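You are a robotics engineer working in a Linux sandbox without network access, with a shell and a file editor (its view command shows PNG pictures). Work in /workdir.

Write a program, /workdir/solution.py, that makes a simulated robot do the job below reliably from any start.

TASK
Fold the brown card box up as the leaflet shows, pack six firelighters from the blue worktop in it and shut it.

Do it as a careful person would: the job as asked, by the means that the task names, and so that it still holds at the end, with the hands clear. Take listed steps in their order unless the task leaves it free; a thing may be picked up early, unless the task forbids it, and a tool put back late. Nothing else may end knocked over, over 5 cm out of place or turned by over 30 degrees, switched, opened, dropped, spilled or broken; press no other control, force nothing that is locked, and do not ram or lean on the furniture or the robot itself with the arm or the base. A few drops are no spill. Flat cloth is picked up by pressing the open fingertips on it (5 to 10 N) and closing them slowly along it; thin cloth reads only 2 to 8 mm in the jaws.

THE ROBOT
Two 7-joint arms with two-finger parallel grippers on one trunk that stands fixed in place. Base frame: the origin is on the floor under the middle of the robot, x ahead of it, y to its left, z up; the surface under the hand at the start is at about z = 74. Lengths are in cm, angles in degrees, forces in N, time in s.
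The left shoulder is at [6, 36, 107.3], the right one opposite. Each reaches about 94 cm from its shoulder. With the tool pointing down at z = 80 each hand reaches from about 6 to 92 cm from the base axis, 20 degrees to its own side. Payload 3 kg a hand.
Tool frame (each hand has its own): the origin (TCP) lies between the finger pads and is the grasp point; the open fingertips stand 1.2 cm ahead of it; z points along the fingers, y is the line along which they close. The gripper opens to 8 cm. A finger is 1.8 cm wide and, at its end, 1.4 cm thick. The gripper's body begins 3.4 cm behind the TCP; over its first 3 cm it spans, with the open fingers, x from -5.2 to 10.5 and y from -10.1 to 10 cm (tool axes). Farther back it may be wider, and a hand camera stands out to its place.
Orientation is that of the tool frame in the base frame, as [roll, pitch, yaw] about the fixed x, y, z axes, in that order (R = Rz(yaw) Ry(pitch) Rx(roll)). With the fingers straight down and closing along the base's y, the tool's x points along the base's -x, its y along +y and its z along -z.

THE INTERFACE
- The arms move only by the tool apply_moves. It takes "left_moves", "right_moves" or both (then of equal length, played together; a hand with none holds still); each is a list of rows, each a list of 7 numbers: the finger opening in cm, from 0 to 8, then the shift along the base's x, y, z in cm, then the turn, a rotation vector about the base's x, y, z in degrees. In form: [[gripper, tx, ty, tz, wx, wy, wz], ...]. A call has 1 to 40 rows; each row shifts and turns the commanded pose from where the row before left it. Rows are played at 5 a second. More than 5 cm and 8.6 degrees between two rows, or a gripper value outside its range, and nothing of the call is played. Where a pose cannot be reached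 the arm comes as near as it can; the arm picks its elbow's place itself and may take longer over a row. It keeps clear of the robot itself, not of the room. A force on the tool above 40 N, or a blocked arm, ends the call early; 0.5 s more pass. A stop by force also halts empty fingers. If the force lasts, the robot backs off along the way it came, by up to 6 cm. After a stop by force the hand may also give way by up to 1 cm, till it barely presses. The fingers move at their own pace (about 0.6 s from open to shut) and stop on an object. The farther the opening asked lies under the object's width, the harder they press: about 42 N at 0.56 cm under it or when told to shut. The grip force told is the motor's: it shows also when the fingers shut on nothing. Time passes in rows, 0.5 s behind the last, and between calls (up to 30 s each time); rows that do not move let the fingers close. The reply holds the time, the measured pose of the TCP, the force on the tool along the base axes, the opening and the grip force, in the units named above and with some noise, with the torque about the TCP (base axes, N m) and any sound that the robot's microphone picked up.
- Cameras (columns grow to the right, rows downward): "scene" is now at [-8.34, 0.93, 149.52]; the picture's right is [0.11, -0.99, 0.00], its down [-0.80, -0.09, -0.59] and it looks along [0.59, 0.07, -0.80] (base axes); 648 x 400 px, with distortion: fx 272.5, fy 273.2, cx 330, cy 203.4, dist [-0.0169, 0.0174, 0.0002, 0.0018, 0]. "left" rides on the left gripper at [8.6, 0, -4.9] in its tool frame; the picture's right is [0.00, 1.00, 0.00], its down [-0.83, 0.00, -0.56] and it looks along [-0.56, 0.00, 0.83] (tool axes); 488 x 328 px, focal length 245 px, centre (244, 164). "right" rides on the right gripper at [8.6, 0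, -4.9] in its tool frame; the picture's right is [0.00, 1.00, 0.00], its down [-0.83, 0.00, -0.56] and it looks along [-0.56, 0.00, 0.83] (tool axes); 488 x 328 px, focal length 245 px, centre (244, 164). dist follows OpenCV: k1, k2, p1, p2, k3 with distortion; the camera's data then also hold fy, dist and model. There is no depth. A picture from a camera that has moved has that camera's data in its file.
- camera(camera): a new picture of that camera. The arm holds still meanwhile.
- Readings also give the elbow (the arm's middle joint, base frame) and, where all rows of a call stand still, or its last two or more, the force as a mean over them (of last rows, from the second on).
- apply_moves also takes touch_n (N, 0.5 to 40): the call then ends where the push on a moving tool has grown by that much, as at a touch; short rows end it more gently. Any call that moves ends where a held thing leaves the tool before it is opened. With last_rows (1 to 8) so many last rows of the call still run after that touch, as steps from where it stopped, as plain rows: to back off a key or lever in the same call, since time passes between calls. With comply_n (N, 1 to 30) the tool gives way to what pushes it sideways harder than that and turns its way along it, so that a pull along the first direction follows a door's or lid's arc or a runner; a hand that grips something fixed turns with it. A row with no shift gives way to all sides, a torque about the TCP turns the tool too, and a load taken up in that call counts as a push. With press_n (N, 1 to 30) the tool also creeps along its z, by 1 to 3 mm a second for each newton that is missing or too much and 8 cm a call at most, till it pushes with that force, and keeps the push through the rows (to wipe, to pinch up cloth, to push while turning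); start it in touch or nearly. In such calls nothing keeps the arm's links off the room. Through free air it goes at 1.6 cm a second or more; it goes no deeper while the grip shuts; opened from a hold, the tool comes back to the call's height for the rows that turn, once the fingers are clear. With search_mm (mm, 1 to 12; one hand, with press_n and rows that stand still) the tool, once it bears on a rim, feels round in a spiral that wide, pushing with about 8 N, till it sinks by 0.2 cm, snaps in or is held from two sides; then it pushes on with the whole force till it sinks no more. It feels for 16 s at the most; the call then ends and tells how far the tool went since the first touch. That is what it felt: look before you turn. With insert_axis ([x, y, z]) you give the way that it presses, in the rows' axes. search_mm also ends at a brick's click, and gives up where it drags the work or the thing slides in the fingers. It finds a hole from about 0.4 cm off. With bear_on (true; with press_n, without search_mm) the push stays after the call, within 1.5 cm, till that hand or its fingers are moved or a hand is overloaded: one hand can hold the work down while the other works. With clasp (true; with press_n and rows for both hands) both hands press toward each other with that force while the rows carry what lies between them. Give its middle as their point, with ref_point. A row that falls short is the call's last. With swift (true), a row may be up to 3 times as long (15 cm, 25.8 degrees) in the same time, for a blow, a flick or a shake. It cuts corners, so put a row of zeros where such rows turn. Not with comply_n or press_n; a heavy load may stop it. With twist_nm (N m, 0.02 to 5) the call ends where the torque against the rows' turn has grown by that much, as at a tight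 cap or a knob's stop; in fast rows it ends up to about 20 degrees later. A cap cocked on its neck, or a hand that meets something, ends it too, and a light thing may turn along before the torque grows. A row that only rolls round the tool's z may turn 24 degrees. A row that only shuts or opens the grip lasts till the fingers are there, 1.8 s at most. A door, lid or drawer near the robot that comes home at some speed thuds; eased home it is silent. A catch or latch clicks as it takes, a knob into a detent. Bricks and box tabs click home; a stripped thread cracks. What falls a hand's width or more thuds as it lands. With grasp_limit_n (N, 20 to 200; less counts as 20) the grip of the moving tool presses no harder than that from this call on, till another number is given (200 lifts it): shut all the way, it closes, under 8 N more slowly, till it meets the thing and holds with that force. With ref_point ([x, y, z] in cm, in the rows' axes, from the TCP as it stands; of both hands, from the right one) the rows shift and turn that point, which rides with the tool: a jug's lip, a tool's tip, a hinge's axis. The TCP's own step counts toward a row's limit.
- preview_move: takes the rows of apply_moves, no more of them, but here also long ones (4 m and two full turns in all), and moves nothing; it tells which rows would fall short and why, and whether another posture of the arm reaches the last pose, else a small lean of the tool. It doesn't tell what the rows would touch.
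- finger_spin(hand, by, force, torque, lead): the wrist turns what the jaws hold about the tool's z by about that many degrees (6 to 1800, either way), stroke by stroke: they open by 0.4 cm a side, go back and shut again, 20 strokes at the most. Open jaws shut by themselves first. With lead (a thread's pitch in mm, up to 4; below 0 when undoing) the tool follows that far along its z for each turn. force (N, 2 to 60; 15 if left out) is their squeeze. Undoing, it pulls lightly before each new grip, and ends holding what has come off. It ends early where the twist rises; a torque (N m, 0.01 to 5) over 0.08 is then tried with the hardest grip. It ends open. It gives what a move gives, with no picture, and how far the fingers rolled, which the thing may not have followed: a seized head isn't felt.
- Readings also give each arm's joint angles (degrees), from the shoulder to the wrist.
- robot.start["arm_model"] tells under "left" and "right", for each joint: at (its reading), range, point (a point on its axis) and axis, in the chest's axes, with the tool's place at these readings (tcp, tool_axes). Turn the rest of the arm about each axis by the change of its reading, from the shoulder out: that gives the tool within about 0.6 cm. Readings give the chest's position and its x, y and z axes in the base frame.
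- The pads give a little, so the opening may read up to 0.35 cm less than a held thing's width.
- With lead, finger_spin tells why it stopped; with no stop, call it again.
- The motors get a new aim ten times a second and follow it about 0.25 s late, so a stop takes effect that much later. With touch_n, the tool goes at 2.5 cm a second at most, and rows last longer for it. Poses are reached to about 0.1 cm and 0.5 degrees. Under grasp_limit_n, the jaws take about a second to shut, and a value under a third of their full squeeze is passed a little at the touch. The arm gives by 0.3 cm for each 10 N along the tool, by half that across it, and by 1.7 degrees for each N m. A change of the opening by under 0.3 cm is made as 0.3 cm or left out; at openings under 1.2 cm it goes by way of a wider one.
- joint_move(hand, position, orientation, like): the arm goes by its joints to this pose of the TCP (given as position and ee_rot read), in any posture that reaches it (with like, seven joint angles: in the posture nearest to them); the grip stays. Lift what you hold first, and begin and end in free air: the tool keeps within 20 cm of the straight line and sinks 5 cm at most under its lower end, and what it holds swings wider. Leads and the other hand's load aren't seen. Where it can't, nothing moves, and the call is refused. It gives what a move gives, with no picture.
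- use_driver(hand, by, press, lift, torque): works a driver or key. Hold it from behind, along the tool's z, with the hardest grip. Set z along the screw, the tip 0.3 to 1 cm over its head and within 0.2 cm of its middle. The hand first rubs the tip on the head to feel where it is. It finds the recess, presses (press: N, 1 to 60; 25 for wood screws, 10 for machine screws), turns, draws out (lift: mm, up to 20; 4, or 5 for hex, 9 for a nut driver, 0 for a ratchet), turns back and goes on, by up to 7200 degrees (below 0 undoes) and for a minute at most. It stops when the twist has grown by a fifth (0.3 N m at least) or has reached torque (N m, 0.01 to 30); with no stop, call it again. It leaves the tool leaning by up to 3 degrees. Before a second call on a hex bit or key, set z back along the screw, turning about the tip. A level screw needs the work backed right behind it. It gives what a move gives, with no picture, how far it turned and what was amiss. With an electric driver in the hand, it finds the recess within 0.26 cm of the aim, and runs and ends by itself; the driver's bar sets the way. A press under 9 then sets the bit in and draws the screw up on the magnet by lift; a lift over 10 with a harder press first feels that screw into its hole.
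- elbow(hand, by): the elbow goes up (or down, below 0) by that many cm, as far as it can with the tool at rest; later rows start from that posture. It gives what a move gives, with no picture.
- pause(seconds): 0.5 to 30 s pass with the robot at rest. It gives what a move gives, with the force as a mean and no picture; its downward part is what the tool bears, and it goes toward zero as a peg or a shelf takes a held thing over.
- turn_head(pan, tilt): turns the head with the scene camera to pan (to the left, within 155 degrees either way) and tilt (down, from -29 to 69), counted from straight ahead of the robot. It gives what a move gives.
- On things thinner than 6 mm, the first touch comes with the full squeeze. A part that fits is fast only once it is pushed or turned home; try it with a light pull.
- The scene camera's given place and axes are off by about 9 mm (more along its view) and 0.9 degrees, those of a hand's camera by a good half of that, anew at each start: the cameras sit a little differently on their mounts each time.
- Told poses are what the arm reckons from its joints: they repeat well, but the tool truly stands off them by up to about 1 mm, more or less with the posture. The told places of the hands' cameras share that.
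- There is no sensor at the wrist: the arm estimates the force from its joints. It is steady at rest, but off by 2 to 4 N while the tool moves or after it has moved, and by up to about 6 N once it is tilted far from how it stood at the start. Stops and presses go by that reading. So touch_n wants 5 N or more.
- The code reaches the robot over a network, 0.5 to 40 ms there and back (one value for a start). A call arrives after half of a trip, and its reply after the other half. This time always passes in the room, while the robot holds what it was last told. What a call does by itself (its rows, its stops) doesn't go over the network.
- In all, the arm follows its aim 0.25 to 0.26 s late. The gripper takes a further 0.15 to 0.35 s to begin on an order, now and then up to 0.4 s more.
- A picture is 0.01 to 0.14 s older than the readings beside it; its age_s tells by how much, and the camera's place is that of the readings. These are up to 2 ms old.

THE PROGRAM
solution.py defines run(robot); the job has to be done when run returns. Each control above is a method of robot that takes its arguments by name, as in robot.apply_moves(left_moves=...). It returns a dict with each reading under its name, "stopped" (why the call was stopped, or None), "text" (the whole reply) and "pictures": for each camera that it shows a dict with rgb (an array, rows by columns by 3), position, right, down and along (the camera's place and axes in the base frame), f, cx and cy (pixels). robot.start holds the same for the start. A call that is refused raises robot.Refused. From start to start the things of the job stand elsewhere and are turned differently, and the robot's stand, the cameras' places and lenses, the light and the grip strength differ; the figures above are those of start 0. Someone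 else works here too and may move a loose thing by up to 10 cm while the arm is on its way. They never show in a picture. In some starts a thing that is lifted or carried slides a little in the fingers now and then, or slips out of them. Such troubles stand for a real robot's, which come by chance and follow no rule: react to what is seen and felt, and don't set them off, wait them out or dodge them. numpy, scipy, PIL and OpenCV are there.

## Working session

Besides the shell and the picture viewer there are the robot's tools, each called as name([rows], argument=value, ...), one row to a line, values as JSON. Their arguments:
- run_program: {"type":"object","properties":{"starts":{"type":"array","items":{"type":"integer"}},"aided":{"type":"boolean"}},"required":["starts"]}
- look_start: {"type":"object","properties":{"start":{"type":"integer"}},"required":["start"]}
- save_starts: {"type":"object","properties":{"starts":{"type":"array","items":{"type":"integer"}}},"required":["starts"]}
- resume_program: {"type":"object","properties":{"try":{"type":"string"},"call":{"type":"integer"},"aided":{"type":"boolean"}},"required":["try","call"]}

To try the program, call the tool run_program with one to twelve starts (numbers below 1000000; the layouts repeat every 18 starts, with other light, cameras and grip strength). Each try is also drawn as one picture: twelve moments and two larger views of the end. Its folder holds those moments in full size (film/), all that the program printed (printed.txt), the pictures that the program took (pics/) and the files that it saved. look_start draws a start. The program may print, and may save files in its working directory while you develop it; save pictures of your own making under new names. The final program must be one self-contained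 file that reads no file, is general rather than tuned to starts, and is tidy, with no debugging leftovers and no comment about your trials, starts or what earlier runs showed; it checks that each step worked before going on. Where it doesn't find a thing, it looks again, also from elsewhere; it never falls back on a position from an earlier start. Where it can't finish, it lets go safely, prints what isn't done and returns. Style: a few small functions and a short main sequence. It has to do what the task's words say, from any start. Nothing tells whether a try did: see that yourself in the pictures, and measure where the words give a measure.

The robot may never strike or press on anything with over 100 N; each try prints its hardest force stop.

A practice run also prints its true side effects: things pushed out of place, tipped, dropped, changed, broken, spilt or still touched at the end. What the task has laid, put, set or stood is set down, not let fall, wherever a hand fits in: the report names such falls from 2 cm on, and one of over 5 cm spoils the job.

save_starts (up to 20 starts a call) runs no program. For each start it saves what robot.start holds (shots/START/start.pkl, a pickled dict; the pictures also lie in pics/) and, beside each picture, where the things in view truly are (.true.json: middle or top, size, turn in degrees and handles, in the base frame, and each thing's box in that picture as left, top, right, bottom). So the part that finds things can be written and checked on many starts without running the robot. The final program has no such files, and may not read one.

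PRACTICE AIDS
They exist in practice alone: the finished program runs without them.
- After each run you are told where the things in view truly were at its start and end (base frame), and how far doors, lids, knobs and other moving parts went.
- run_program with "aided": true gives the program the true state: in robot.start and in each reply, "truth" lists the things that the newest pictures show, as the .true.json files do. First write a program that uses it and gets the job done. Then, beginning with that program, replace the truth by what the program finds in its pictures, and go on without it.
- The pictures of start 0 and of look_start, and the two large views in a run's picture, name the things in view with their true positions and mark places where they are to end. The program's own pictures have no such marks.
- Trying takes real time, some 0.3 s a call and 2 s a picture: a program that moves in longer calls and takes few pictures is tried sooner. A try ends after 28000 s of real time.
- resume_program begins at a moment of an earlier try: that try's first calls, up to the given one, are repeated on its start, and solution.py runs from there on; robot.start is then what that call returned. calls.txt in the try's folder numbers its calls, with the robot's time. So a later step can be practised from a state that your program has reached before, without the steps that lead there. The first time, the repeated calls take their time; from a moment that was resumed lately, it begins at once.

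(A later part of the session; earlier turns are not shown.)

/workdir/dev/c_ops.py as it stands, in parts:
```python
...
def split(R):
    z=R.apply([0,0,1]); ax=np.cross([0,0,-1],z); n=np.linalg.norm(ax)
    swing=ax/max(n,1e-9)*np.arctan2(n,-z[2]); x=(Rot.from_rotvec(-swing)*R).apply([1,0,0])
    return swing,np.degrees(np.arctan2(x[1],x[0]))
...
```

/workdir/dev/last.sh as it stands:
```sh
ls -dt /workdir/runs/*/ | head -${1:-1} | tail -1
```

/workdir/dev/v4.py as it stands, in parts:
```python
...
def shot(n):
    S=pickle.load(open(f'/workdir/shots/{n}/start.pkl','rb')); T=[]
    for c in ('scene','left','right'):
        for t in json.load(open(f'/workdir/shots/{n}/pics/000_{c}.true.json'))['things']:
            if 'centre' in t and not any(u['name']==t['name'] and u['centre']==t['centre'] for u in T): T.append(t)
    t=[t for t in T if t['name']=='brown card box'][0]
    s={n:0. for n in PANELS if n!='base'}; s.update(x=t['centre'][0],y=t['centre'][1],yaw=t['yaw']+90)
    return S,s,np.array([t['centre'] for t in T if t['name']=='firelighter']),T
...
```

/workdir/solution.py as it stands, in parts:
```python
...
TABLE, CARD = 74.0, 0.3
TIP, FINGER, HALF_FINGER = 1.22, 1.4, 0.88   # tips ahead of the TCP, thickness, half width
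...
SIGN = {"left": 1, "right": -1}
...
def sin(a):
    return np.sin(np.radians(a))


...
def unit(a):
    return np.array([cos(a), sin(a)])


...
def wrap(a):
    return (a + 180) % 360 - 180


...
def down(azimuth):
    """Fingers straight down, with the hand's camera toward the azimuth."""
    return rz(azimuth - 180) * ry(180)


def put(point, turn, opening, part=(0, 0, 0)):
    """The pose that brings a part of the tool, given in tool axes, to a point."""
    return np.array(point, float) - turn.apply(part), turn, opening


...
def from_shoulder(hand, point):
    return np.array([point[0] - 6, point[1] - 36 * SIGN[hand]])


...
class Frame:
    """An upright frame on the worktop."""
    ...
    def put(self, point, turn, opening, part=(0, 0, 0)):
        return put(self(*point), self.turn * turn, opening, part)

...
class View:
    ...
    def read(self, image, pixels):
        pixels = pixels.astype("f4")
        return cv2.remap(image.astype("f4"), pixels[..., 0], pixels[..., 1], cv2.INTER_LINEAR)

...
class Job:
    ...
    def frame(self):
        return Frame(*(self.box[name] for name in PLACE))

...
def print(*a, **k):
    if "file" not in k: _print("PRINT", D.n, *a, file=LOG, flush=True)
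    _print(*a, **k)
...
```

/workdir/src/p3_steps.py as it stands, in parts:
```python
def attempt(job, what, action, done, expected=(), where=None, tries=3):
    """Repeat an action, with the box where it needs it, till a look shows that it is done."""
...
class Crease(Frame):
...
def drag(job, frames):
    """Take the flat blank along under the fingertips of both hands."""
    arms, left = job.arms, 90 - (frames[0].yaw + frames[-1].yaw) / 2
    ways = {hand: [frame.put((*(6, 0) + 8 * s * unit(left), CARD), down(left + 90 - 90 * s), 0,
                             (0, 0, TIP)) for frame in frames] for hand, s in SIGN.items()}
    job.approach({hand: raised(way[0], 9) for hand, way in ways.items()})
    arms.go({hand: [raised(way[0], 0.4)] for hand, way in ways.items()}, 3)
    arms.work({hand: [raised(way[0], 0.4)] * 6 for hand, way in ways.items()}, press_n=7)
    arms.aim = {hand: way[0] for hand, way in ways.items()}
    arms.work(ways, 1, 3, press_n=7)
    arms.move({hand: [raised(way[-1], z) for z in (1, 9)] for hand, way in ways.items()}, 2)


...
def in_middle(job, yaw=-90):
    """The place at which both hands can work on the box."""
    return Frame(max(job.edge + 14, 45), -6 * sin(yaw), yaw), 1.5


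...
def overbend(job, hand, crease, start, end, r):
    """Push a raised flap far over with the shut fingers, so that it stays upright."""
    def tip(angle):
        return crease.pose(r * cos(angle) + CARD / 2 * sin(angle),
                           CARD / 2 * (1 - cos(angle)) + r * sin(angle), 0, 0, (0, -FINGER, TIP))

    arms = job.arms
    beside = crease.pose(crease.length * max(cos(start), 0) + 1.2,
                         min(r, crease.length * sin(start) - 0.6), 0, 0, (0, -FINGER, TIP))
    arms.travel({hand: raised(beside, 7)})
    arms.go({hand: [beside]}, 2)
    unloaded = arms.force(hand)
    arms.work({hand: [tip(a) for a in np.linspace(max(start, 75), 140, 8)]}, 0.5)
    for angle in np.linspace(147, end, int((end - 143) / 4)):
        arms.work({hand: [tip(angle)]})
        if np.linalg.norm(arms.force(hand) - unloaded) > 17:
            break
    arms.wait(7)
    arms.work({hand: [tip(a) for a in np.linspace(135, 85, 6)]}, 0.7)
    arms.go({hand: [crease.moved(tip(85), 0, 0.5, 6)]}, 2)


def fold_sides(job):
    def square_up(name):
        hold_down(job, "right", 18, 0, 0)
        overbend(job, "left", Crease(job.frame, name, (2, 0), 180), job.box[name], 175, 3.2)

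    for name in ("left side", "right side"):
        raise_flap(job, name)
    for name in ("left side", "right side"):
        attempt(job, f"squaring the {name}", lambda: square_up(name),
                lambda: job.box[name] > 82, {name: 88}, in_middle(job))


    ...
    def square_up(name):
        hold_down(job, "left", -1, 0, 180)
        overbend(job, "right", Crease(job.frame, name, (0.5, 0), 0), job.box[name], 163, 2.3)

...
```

```bash
cd /workdir; cut -c1-150 $(dev/last.sh)/log.txt | head -150
```

```text
STEP 2 fold up the sides 108
DO moving the box 108
   . 111 drag:632 l g0.00 F[0 2 0] r g0.00 F[-1  0  2] [60.9  5.2 74.1 18. ] 
   . 112 drag:633 l g0.00 F[-3  1  7] r g0.00 F[-2 -2  6] [61.   5.2 74.1 18. ] 
   . 113 drag:635 l g0.00 F[4 2 9] r g0.00 F[-5 -2  8] [54.5 -4.1 74.1 51. ] 
   . 114 drag:635 l g0.00 F[ 1 -1  6] r g0.00 F[ 0 -2  5] [48.1  0.5 74.1 59. ] 
   . 115 drag:636 l g0.00 F[0 0 1] r g0.00 F[-4 -1  1] [48.1  0.5 74.2 59. ] 
LOOK 123 t=213 [48.1  0.4 59.1] err [-0.03 -0.07  0.14] 
DO moving the box 123
   . 126 drag:632 l g0.00 F[ 1 -1  3] r g0.00 F[0 0 1] [48.1  0.5 74.2 59. ] 
   . 127 drag:633 l g0.00 F[-2  2  7] r g0.00 F[-2 -1  7] [48.1  0.5 74.1 59. ] 
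   . 128 drag:635 l g0.00 F[2 1 9] r g0.00 F[ 1 -4  6] [48.2  0.  74.2 78. ] 
   . 129 drag:636 l g0.00 F[0 2 0] r g0.00 F[-2  0  1] [48.2  0.1 74.2 78. ] 
LOOK 137 t=242 [48.2  0.  78.2] err [-0.03 -0.09  0.19] 
DO moving the box 137
   . 140 drag:632 l g0.00 F[0 2 3] r g0.07 F[0 0 3] [48.2  0.1 74.2 78. ] 
   . 141 drag:633 l g0.00 F[-4  2  8] r g0.07 F[-1  1  7] [48.2  0.1 74.1 78. ] 
   . 142 drag:635 l g0.00 F[1 1 6] r g0.00 F[-4  1  7] [49.2  0.  74.1 85. ] 
   . 143 drag:636 l g0.00 F[2 1 0] r g0.00 F[-2  1  2] [49.2  0.  74.2 85. ] 
LOOK 149 t=262 [49.2 -0.1 84.4] err [ 0.02 -0.05 -0.64] 
DO moving the box 149
   . 152 drag:632 l g0.00 F[2 0 0] r g0.00 F[-2  0  2] [49.2  0.  74.2 85. ] 
   . 153 drag:633 l g0.00 F[0 1 7] r g0.00 F[0 0 5] [49.2  0.  74.1 85. ] 
   . 154 drag:635 l g0.00 F[1 2 5] r g0.00 F[-1  1  4] [49.6  0.1 74.1 86. ] 
   . 155 drag:636 l g0.00 F[-1  2 -1] r g0.00 F[-3  0  1] [49.5  0.1 74.2 86. ] 
LOOK 161 t=280 [49.6  0.  86. ] err [ 0.05 -0.09 -0.01] 
DO moving the box 161
   . 164 drag:632 l g0.00 F[0 2 1] r g0.00 F[-1 -1  2] [49.5  0.1 74.2 86. ] 
   . 165 drag:633 l g0.00 F[-2  0  7] r g0.00 F[-2  1  6] [49.5  0.1 74.1 86. ] 
   . 166 drag:635 l g0.00 F[1 1 6] r g0.00 F[-5 -1  8] [49.7  0.  74.1 87. ] 
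   . 167 drag:636 l g0.00 F[ 0 -1  1] r g0.00 F[-1  0  2] [49.7  0.  74.2 87. ] 
LOOK 174 t=299 [49.7 -0.  86.8] err [ 0.04 -0.02 -0.2 ] 
DO moving the box 174
   . 177 drag:632 l g0.00 F[-1  1  1] r g0.00 F[-1 -1  2] [49.7  0.  74.2 87. ] 
   . 178 drag:633 l g0.00 F[1 1 7] r g0.00 F[-3 -2  7] [49.7  0.  74.1 87. ] 
   . 179 drag:635 l g0.00 F[0 3 8] r g0.00 F[-5  0  7] [50.   0.1 74.1 88. ] 
   . 180 drag:636 l g0.00 F[0 0 1] r g0.00 F[-2  0  3] [50.   0.1 74.2 88. ] 
LOOK 186 t=318 [50.   0.  87.9] err [ 0.02 -0.07 -0.11] 
DO raising the left side 186
   . 189 scoop:702 r g5.40 F[-1  0  3] [50.   0.1 74.2 88. ] 
   . 190 scoop:703 r g5.40 F[-2  0  4] [50.1  0.1 74.1 88. ] 
   . 191 scoop:704 r g3.12 F[-6  1 16] [50.4  0.  74.1 88. ] Ls:9
   . 192 scoop:708 r g0.29 F[ 1 -2  4] [49.6  0.1 74.4 88. ] Ls:67
   . 193 pinch:221 r g0.24 F[ 1 -2  4] [49.6  0.1 74.5 88. ] 
   . 194 curl:718 r g0.24 F[-3 -2  1] [49.5  0.  74.4 88. ] Ls:117
   . 195 curl:719 l g7.94 F[ 1  1 -2] r g0.24 F[-3 -2  0] [49.5  0.  74.4 88. ] 
   . 196 curl:720 r g0.24 F[-2  1  1] [49.5 -0.1 74.3 88. ] Ls:74
   . 197 curl:722 r g3.05 F[-1  0  1] [49.5 -0.1 74.2 88. ] Ls:68
   . 198 curl:723 r g3.05 F[ 0 -1  1] [49.5 -0.1 74.2 88. ] 
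LOOK 205 t=366 [49.6 -0.1 87.7] err [ 0.09 -0.01 -0.34] Ls:69/68
DO moving the box 205
   . 208 steer:649 l g4.06 F[ 0 -2  2] [49.5 -0.1 74.2 88. ] 
   . 209 pinch:221 l g0.29 F[1 0 2] [49.6 -0.1 74.2 88. ] 
   . 210 steer:651 l g0.29 F[-1  1 -1] [53.1  0.1 74.2 -1. ] 
   . 211 steer:652 l g3.00 F[0 0 0] [53.1  0.1 74.2 -1. ] 
   . 212 steer:653 l g3.00 F[ 0  1 -2] [53.1  0.1 74.2 -1. ] 
LOOK 219 t=393 [53.   0.1 -1.6] err [-0.11  0.01 -0.62] Ls:69/68 Rs:3/1
DO moving the box 219
   . 222 steer:649 l g4.01 F[1 2 0] [53.1  0.1 74.2 -1. ] 
   . 223 pinch:221 l g0.29 F[-1  0  0] [53.   0.1 74.2 -2. ] 
   . 224 steer:651 l g0.29 F[2 2 0] [ 50.4  -0.1  74.2 -90. ] 
   . 225 steer:652 l g3.00 F[2 2 0] [ 50.4  -0.1  74.2 -90. ] 
   . 226 steer:653 l g3.00 F[ 1  2 -1] [ 50.4  -0.1  74.2 -90. ] 
LOOK 232 t=417 [ 50.4  -0.  -90.2] err [-0.01  0.07 -0.2 ] Ls:69/68
DO raising the right side 232
   . 235 scoop:702 r g5.40 F[0 1 2] [ 50.4  -0.1  74.2 -90. ] 
   . 236 scoop:703 r g5.40 F[-1  0  5] [ 50.4  -0.1  74.1 -90. ] 
   . 237 scoop:704 r g3.12 F[-3 -1 16] [ 50.8  -0.1  74.1 270. ] Rs:8
   . 238 scoop:708 r g0.48 F[-2  0  2] [ 50.5  -0.1  74.5 270. ] Rs:57
   . 239 pinch:221 r g0.24 F[-2  0  2] [ 49.9  -0.1  74.4 270. ] Rs:68
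   . 240 curl:718 r g0.24 F[-2 -1  0] [ 49.9  -0.1  74.3 270. ] Rs:117
   . 241 curl:719 l g7.99 F[0 0 2] r g0.24 F[-2 -1  0] [ 49.9  -0.1  74.3 -90. ] 
   . 242 curl:720 r g0.24 F[0 0 2] [ 49.9  -0.2  74.2 270. ] Rs:75
   . 243 curl:722 r g3.05 F[0 0 3] [ 49.9  -0.2  74.2 270. ] Rs:68
   . 244 curl:723 r g3.05 F[0 0 2] [ 49.9  -0.2  74.2 270. ] 
LOOK 251 t=460 [ 50.   -0.1 -90.5] err [ 0.08  0.05 -0.55] Ls:69/68 Rs:70/68
DO moving the box 251
   . 254 steer:649 r g3.98 F[-3  2  2] [ 49.9  -0.2  74.2 270. ] 
   . 255 pinch:221 r g0.29 F[-3  1  2] [ 50.   -0.2  74.2 270. ] Rs:70
   . 256 steer:651 r g0.29 F[-1 -1  3] [ 54.1   6.   74.2 -90. ] 
   . 257 steer:652 r g2.98 F[-1 -1  3] [ 54.1   6.   74.2 -90. ] Rs:68
   . 258 steer:653 r g2.98 F[ 0 -1  4] [ 54.1   6.   74.2 -90. ] 
LOOK 265 t=479 [ 54.2   6.  -90.3] err [ 0.13  0.02 -0.28] Ls:69/68 Rs:70/68
DO squaring the left side 265
   . 268 hold_down:686 r g0.00 F[0 0 4] [ 54.1   6.   74.2 -90. ] 
   . 269 press:227 r g0.00 F[0 0 3] [ 54.1   6.   74.2 -90. ] 
   . 270 press:230 r g0.00 F[-4 -3 21] [ 54.2   6.   74.2 -90. ] 
   . 272 overbend:741 l g0.00 F[0 2 0] [ 54.2   6.   74.2 -90. ] 
   . 273 overbend:743 l g0.00 F[4 3 4] [ 54.2   6.   74.1 -90. ] Ls:135
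   . 274 overbend:745 l g0.00 F[6 1 7] [ 54.2   6.   74.1 -90. ] Ls:138 Lbe:-3 Lfe:-3
   . 275 overbend:745 l g0.00 F[6 2 9] [ 54.2   6.   74.1 -90. ] Ls:140 Lbe:-6 Lfe:-6
   . 276 overbend:745 l g0.00 F[ 5  3 12] [ 54.2   6.   74.1 -90. ] Ls:141 Lbe:-9 Lfe:-9
   . 277 overbend:745 l g0.00 F[ 5  2 14] [ 54.2   6.   74.1 -90. ] Ls:143 Lbe:-12 Lfe:-12
   . 278 overbend:745 l g0.00 F[ 4  3 15] [ 54.2   6.   74.1 -90. ] Lbe:-16 Lfe:-16
   . 279 overbend:745 l g0.00 F[ 4  4 18] [ 54.2   6.   74.1 -90. ] Ls:146 Lbe:-20 Lfe:-20
   . 280 overbend:748 l g0.00 F[ 3  3 14] r g0.00 F[-4 -3 20] [ 54.2   6.   74.1 -90. ] Ls:152 Lbe:-42 Lfe:-42
   . 281 overbend:749 l g0.00 F[0 2 1] [ 54.2   6.   74.2 -90. ] Ls:90 Lbe:-19 Lfe:-18
   . 282 overbend:750 l g0.00 F[1 2 1] [ 54.2   6.   74.2 -90. ] 
  BADVIEW 288 left
LOOK 294 t=526 [ 54.3   6.1 -90.3] err [ 0.09  0.1  -0.26] Ls:90/90 Lfe:-18/-18 Lbe:-18/-19 Rs:69/68
DO squaring the right side 294
   . 297 hold_down:686 r g0.00 F[-3 -1  2] [ 54.2   6.   74.2 -90. ] 
   . 298 press:227 r g0.00 F[-4 -1  6] [ 54.2   6.   74.2 -90. ] 
   . 299 press:230 r g0.00 F[-7 -3 21] [ 54.2   6.   74.2 -90. ] 
   . 301 overbend:741 l g0.00 F[ 0  0 -1] [ 54.2   6.   74.2 -90. ] 
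   . 302 overbend:743 l g0.00 F[-2  1  5] [ 54.3   6.1  74.1 270. ] Rs:135
   . 303 overbend:745 l g0.00 F[-6  2  7] [ 54.3   6.1  74.1 270. ] Rs:138 Rbe:-3 Rfe:-3
   . 304 overbend:745 l g0.00 F[-7  3  9] [ 54.3   6.1  74.1 270. ] Rs:140 Rbe:-7 Rfe:-7
   . 305 overbend:745 l g0.00 F[-8  4 12] [ 54.3   6.1  74.1 270. ] Rs:142 Rbe:-11 Rfe:-11
   . 306 overbend:745 l g0.00 F[-8  4 13] [ 54.4   6.1  74.1 270. ] Rs:144 Rbe:-16 Rfe:-16
   . 307 overbend:745 l g0.00 F[-9  5 14] [ 54.4   6.1  74.1 270. ] Rs:146 Rbe:-20 Rfe:-20
   . 308 overbend:748 l g0.00 F[-5  3  8] r g0.00 F[-4 -2 19] [ 54.4   6.1  74.1 270. ] Rs:152 Rbe:-44 Rfe:-43
   . 309 overbend:749 l g0.00 F[1 1 1] [ 54.4   6.1  74.2 270. ] Rs:90 Rbe:-20 Rfe:-19
   . 310 overbend:750 l g0.00 F[-1  1  0] [ 54.4   6.1  74.2 270. ] 
  BADVIEW 316 left
LOOK 322 t=574 [ 54.4   6.1 -90.4] err [ 0.13  0.1  -0.44] top:-3/0 Ls:90/90 Lfe:-19/-18 Lbe:-18/-19 Rs:91/90 Rfe:-20/-19 Rbe:-20/-20
END 322 t=574 [ 54.4   6.1 -90.4] err [ 0.13  0.1  -0.44] top:-3/0 Ls:90/90 Lfe:-19/-18 Lbe:-18/-19 Rs:91/90 Rfe:-20/-19 Rbe:-20/-20
STEP 3 fold in the ears 322
DO folding the left front ear 322
   . 325 hold_down:686 r g0.00 F[ 2 -1  4] [ 54.3   6.   74.2 270. ] 
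   . 326 press:227 r g0.00 F[2 0 3] [ 54.3   6.   74.2 270. ] 
   . 327 press:230 r g0.00 F[-3 -2 14] [ 54.4   6.1  74.2 270. ] 
   . 329 swing_ear:777 l g3.96 F[0 0 1] [ 54.4   6.1  74.2 270. ] 
   . 330 pinch:221 l g0.29 F[-1  2  3] [ 54.4   6.1  74.2 270. ] Lfe:0
   . 331 swing_ear:779 l g0.29 F[-1  3  5] [ 54.5   6.1  74.1 270. ] Lfe:140
   . 332 swing_ear:780 l g0.29 F[-1  3  5] r g0.00 F[ 0  0 15] [ 54.5   6.1  74.1 270. ] 
   . 333 swing_ear:781 l g0.29 F[2 4 2] [ 54.5   6.1  74.2 270. ] Lfe:85
   . 334 swing_ear:782 l g2.47 F[0 2 0] [ 54.5   6.1  74.2 270. ] Lfe:82
   . 335 swing_ear:783 l g2.47 F[1 1 2] [ 54.5   6.1  74.2 270. ] 
LOOK 342 t=617 [ 54.6   6.1 -90.5] err [ 0.08  0.04 -0.47] top:-3/0 Ls:92/90 Lfe:82/82 Lbe:-18/-19 Rs:91/90 Rfe:-20/-19 Rbe:-20/-20
DO folding the right front ear 342
   . 345 hold_down:686 r g0.00 F[-2  2  1] [ 54.5   6.1  74.2 270. ] 
   . 346 press:227 r g0.00 F[-2  0  5] [ 54.5   6.1  74.2 270. ] 
   . 347 press:230 r g0.00 F[-5 -1 15] [ 54.5   6.1  74.2 270. ] 
   . 349 swing_ear:777 l g3.96 F[2 0 2] [ 54.5   6.2  74.2 270. ] 
   . 350 pinch:221 l g0.29 F[2 0 2] [ 54.6   6.2  74.2 270. ] Rfe:0
   . 351 swing_ear:779 l g0.29 F[ 5 -4  0] [ 54.5   6.3  74.2 270. ] Rfe:140
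   . 352 swing_ear:780 l g0.29 F[ 4 -4  0] r g0.00 F[-4  3 15] [ 54.5   6.3  74.2 270. ] 
   . 353 swing_ear:781 l g0.29 F[2 0 0] [ 54.5   6.3  74.2 -90. ] Rfe:85
   . 354 swing_ear:782 l g2.47 F[2 1 0] [ 54.5   6.3  74.2 -90. ] Rfe:82
   . 355 swing_ear:783 l g2.47 F[ 1  1 -1] [ 54.5   6.3  74.2 -90. ] 
LOOK 363 t=660 [ 54.6   6.3 -90.4] err [ 0.17  0.05 -0.35] top:-3/0 Ls:92/90 Lfe:82/82 Lbe:-18/-19 Rs:91/90 Rfe:82/82 Rbe:-20/-20
DO folding the left back ear 363
   . 366 hold_down:686 l g0.00 F[1 1 1] [ 54.4   6.2  74.2 -90. ] 
   . 367 press:227 l g0.00 F[1 3 4] [ 54.4   6.2  74.2 -90. ] 
   . 368 press:230 l g0.00 F[-4  4 15] [ 54.4   6.2  74.2 -90. ] 
   . 370 swing_ear:777 r g3.96 F[-2  0  1] [ 54.4   6.2  74.2 -90. ] 
   . 371 pinch:221 r g0.29 F[-2  1  0] [ 54.5   6.2  74.2 -90. ] Lbe:0
   . 372 swing_ear:779 r g0.29 F[-5  0  3] [ 54.6   6.1  74.2 -90. ] Lbe:140
   . 373 swing_ear:780 l g0.00 F[ 1  2 14] r g0.29 F[-4  1  3] [ 54.6   6.1  74.2 -90. ] 
```

```bash
cd /workdir; cut -c1-170 runs/060_start2/log.txt | sed -n '150,$p' | grep -v '^   \.' ; for r in 059_start2 059_start3 060_start2; do ls -l --time-style=full-iso runs/$r/solution.py runs/$r/film.png runs/$r/pics/*.png | awk '{print $7,$9}' | sort | sed -n '1p;2p;$p'; done; python3 - <<'E'
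s=open('src/p3_steps.py').read()
s=s.replace('''    arms, left = job.arms, 90 - (frames[0].yaw + frames[-1].yaw) / 2
    ways = {hand: [frame.put((*(6, 0) + 8 * s * unit(left), CARD), down(left + 90 - 90 * s), 0,
                             (0, 0, TIP)) for frame in frames] for hand, s in SIGN.items()}
''','''    arms, yaw = job.arms, (frames[0].yaw + frames[-1].yaw) / 2
    diagonal = max((36, 144, 216, 324), key=lambda angle: sin(yaw + angle))
    ways = {hand: [frame.put((*(5, 0) + 13.6 * s * unit(diagonal), CARD), down(110 * s - yaw), 0,
                             (0, 0, TIP)) for frame in frames] for hand, s in SIGN.items()}
''')
s=s.replace("unloaded) > 17","unloaded) > 16")
s=s.replace('''        attempt(job, f"squaring the {name}", lambda: square_up(name),
                lambda: job.box[name] > 82, {name: 88}, in_middle(job))''','''        ears = {name.replace("side", end + " ear"): -15 for end in ("front", "back")}
        attempt(job, f"squaring the {name}", lambda: square_up(name),
                lambda: job.box[name] > 82, {name: 88, **ears}, in_middle(job))''')
open('src/p3_steps.py','w').write(s)
E
cat > dev/v7.py <<'E'
exec(open('/workdir/dev/v4.py').read().split("if __name__=='__main__':\n  for n in")[0])
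for n in range(18):
    S,s,D,T=shot(n); yaw=s['yaw']+wrap(90-s['yaw'])/2; d=max((36,144,216,324),key=lambda a:sin(yaw+a)); F=Frame(s['x'],s['y'],s['yaw'])
    P={h:F(*(5,0)+13.6*k*unit(d),0) for h,k in SIGN.items()}
    print(n,s['x'],s['y'],s['yaw'],d,[(p[:2].round(),round(np.linalg.norm(from_shoulder(h,p)))) for h,p in P.items()],max(round(np.linalg.norm(from_shoulder('left' if q[1]>0 else 'right',q))) for q in D))
E
python3 dev/v7.py
```

```text
LOOK 384 t=704 [ 54.7   6.2 -90.1] err [ 0.09 -0.02 -0.13] top:-3/0 Ls:92/90 Lfe:82/82 Lbe:81/82 Rs:91/90 Rfe:82/82 Rbe:-20/-20
DO folding the right back ear 384
LOOK 404 t=748 [ 54.7   6.2 -90.2] err [ 0.11  0.06 -0.15] top:-3/0 Ls:92/90 Lfe:82/82 Lbe:81/82 Rs:91/90 Rfe:82/82 Rbe:82/82
END 404 t=748 [ 54.7   6.2 -90.2] err [ 0.11  0.06 -0.15] top:-3/0 Ls:92/90 Lfe:82/82 Lbe:81/82 Rs:91/90 Rfe:82/82 Rbe:82/82
PRINT 404 The box is folded, packed and shut.
00:00:00.000000000 runs/059_start2/film.png
00:00:00.000000000 runs/059_start2/pics/000_left.png
14:52:10.600245169 runs/059_start2/solution.py
00:00:00.000000000 runs/059_start3/film.png
00:00:00.000000000 runs/059_start3/pics/000_left.png
14:52:10.423555562 runs/059_start3/solution.py
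00:00:00.000000000 runs/060_start2/film.png
00:00:00.000000000 runs/060_start2/pics/135_scene.png
15:12:06.073517677 runs/060_start2/solution.py
0 46.7 -3.9 1.0 36 [(array([63.,  4.]), 65), (array([ 41., -12.]), 42)] 50
1 46.3 -0.4 -35.0 36 [(array([64., -3.]), 70), (array([37., -4.]), 45)] 53
2 60.9 5.2 18.0 36 [(array([74., 18.]), 70), (array([58., -4.]), 61)] 72
3 49.4 -4.7 160.0 324 [(array([37.,  8.]), 42), (array([ 52., -14.]), 51)] 65
4 50.7 4.7 20.0 36 [(array([63., 18.]), 60), (array([48., -5.]), 52)] 60
5 49.6 12.4 -19.0 36 [(array([67., 15.]), 65), (array([41.,  7.]), 55)] 59
6 53.0 -2.3 19.0 36 [(array([66., 10.]), 65), (array([ 50., -12.]), 50)] 71
7 50.7 -0.8 1.0 36 [(array([67.,  7.]), 67), (array([45., -9.]), 47)] 61
8 47.5 -12.0 4.0 36 [(array([63., -3.]), 69), (array([ 42., -20.]), 39)] 58
9 48.0 -7.9 -1.0 36 [(array([64., -0.]), 68), (array([ 42., -16.]), 41)] 51
10 51.5 1.6 -11.0 36 [(array([69.,  6.]), 69), (array([44., -5.]), 49)] 63
11 53.4 -3.1 -4.0 36 [(array([70.,  4.]), 72), (array([ 47., -11.]), 48)] 63
12 56.1 3.7 -19.0 36 [(array([74.,  6.]), 74), (array([48., -2.]), 54)] 72
13 41.6 8.0 -6.0 36 [(array([58., 14.]), 57), (array([35.,  1.]), 47)] 57
14 52.7 -4.3 8.0 36 [(array([67.,  6.]), 68), (array([ 48., -13.]), 48)] 56
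15 44.9 -5.6 17.0 36 [(array([58.,  7.]), 60), (array([ 41., -15.]), 41)] 52
16 50.8 9.3 -32.0 36 [(array([69.,  8.]), 69), (array([41.,  6.]), 55)] 57
17 46.2 6.2 -14.0 36 [(array([64., 10.]), 63), (array([38., -0.]), 48)] 62
```

```bash
cd /workdir; ls; ls src dev; wc -l src/*
```

```text
__pycache__
dev
list.py
list2.py
pics
runs
shots
solution.py
src
start0
dev:
a_base.py
b_truth.py
build.py
c1.py
c_ops.py
e1.py
e10.py
e11.py
e12.py
e13.py
e14.py
e15.py
e16.py
e17.py
e18.py
e19.py
e2.py
e20.py
e21.py
e22.py
e23.py
e24.py
e25.py
e26.py
e27.py
e28.py
e29.py
e3.py
e30.py
e31.py
e32.py
e33.py
e4.py
e5.py
e6.py
e7.py
e8.py
e9.py
edges.py
hooks.py
last.sh
lib0.py
lib1.py
mk.sh
show.py
v1.py
v2.py
v3.py
v4.py
v5.py
v6.py
v7.py

src:
p1_motion.py
p2_vision.py
p3_steps.py
p4_main.py
  247 src/p1_motion.py
  314 src/p2_vision.py
  385 src/p3_steps.py
  173 src/p4_main.py
 1119 total
```

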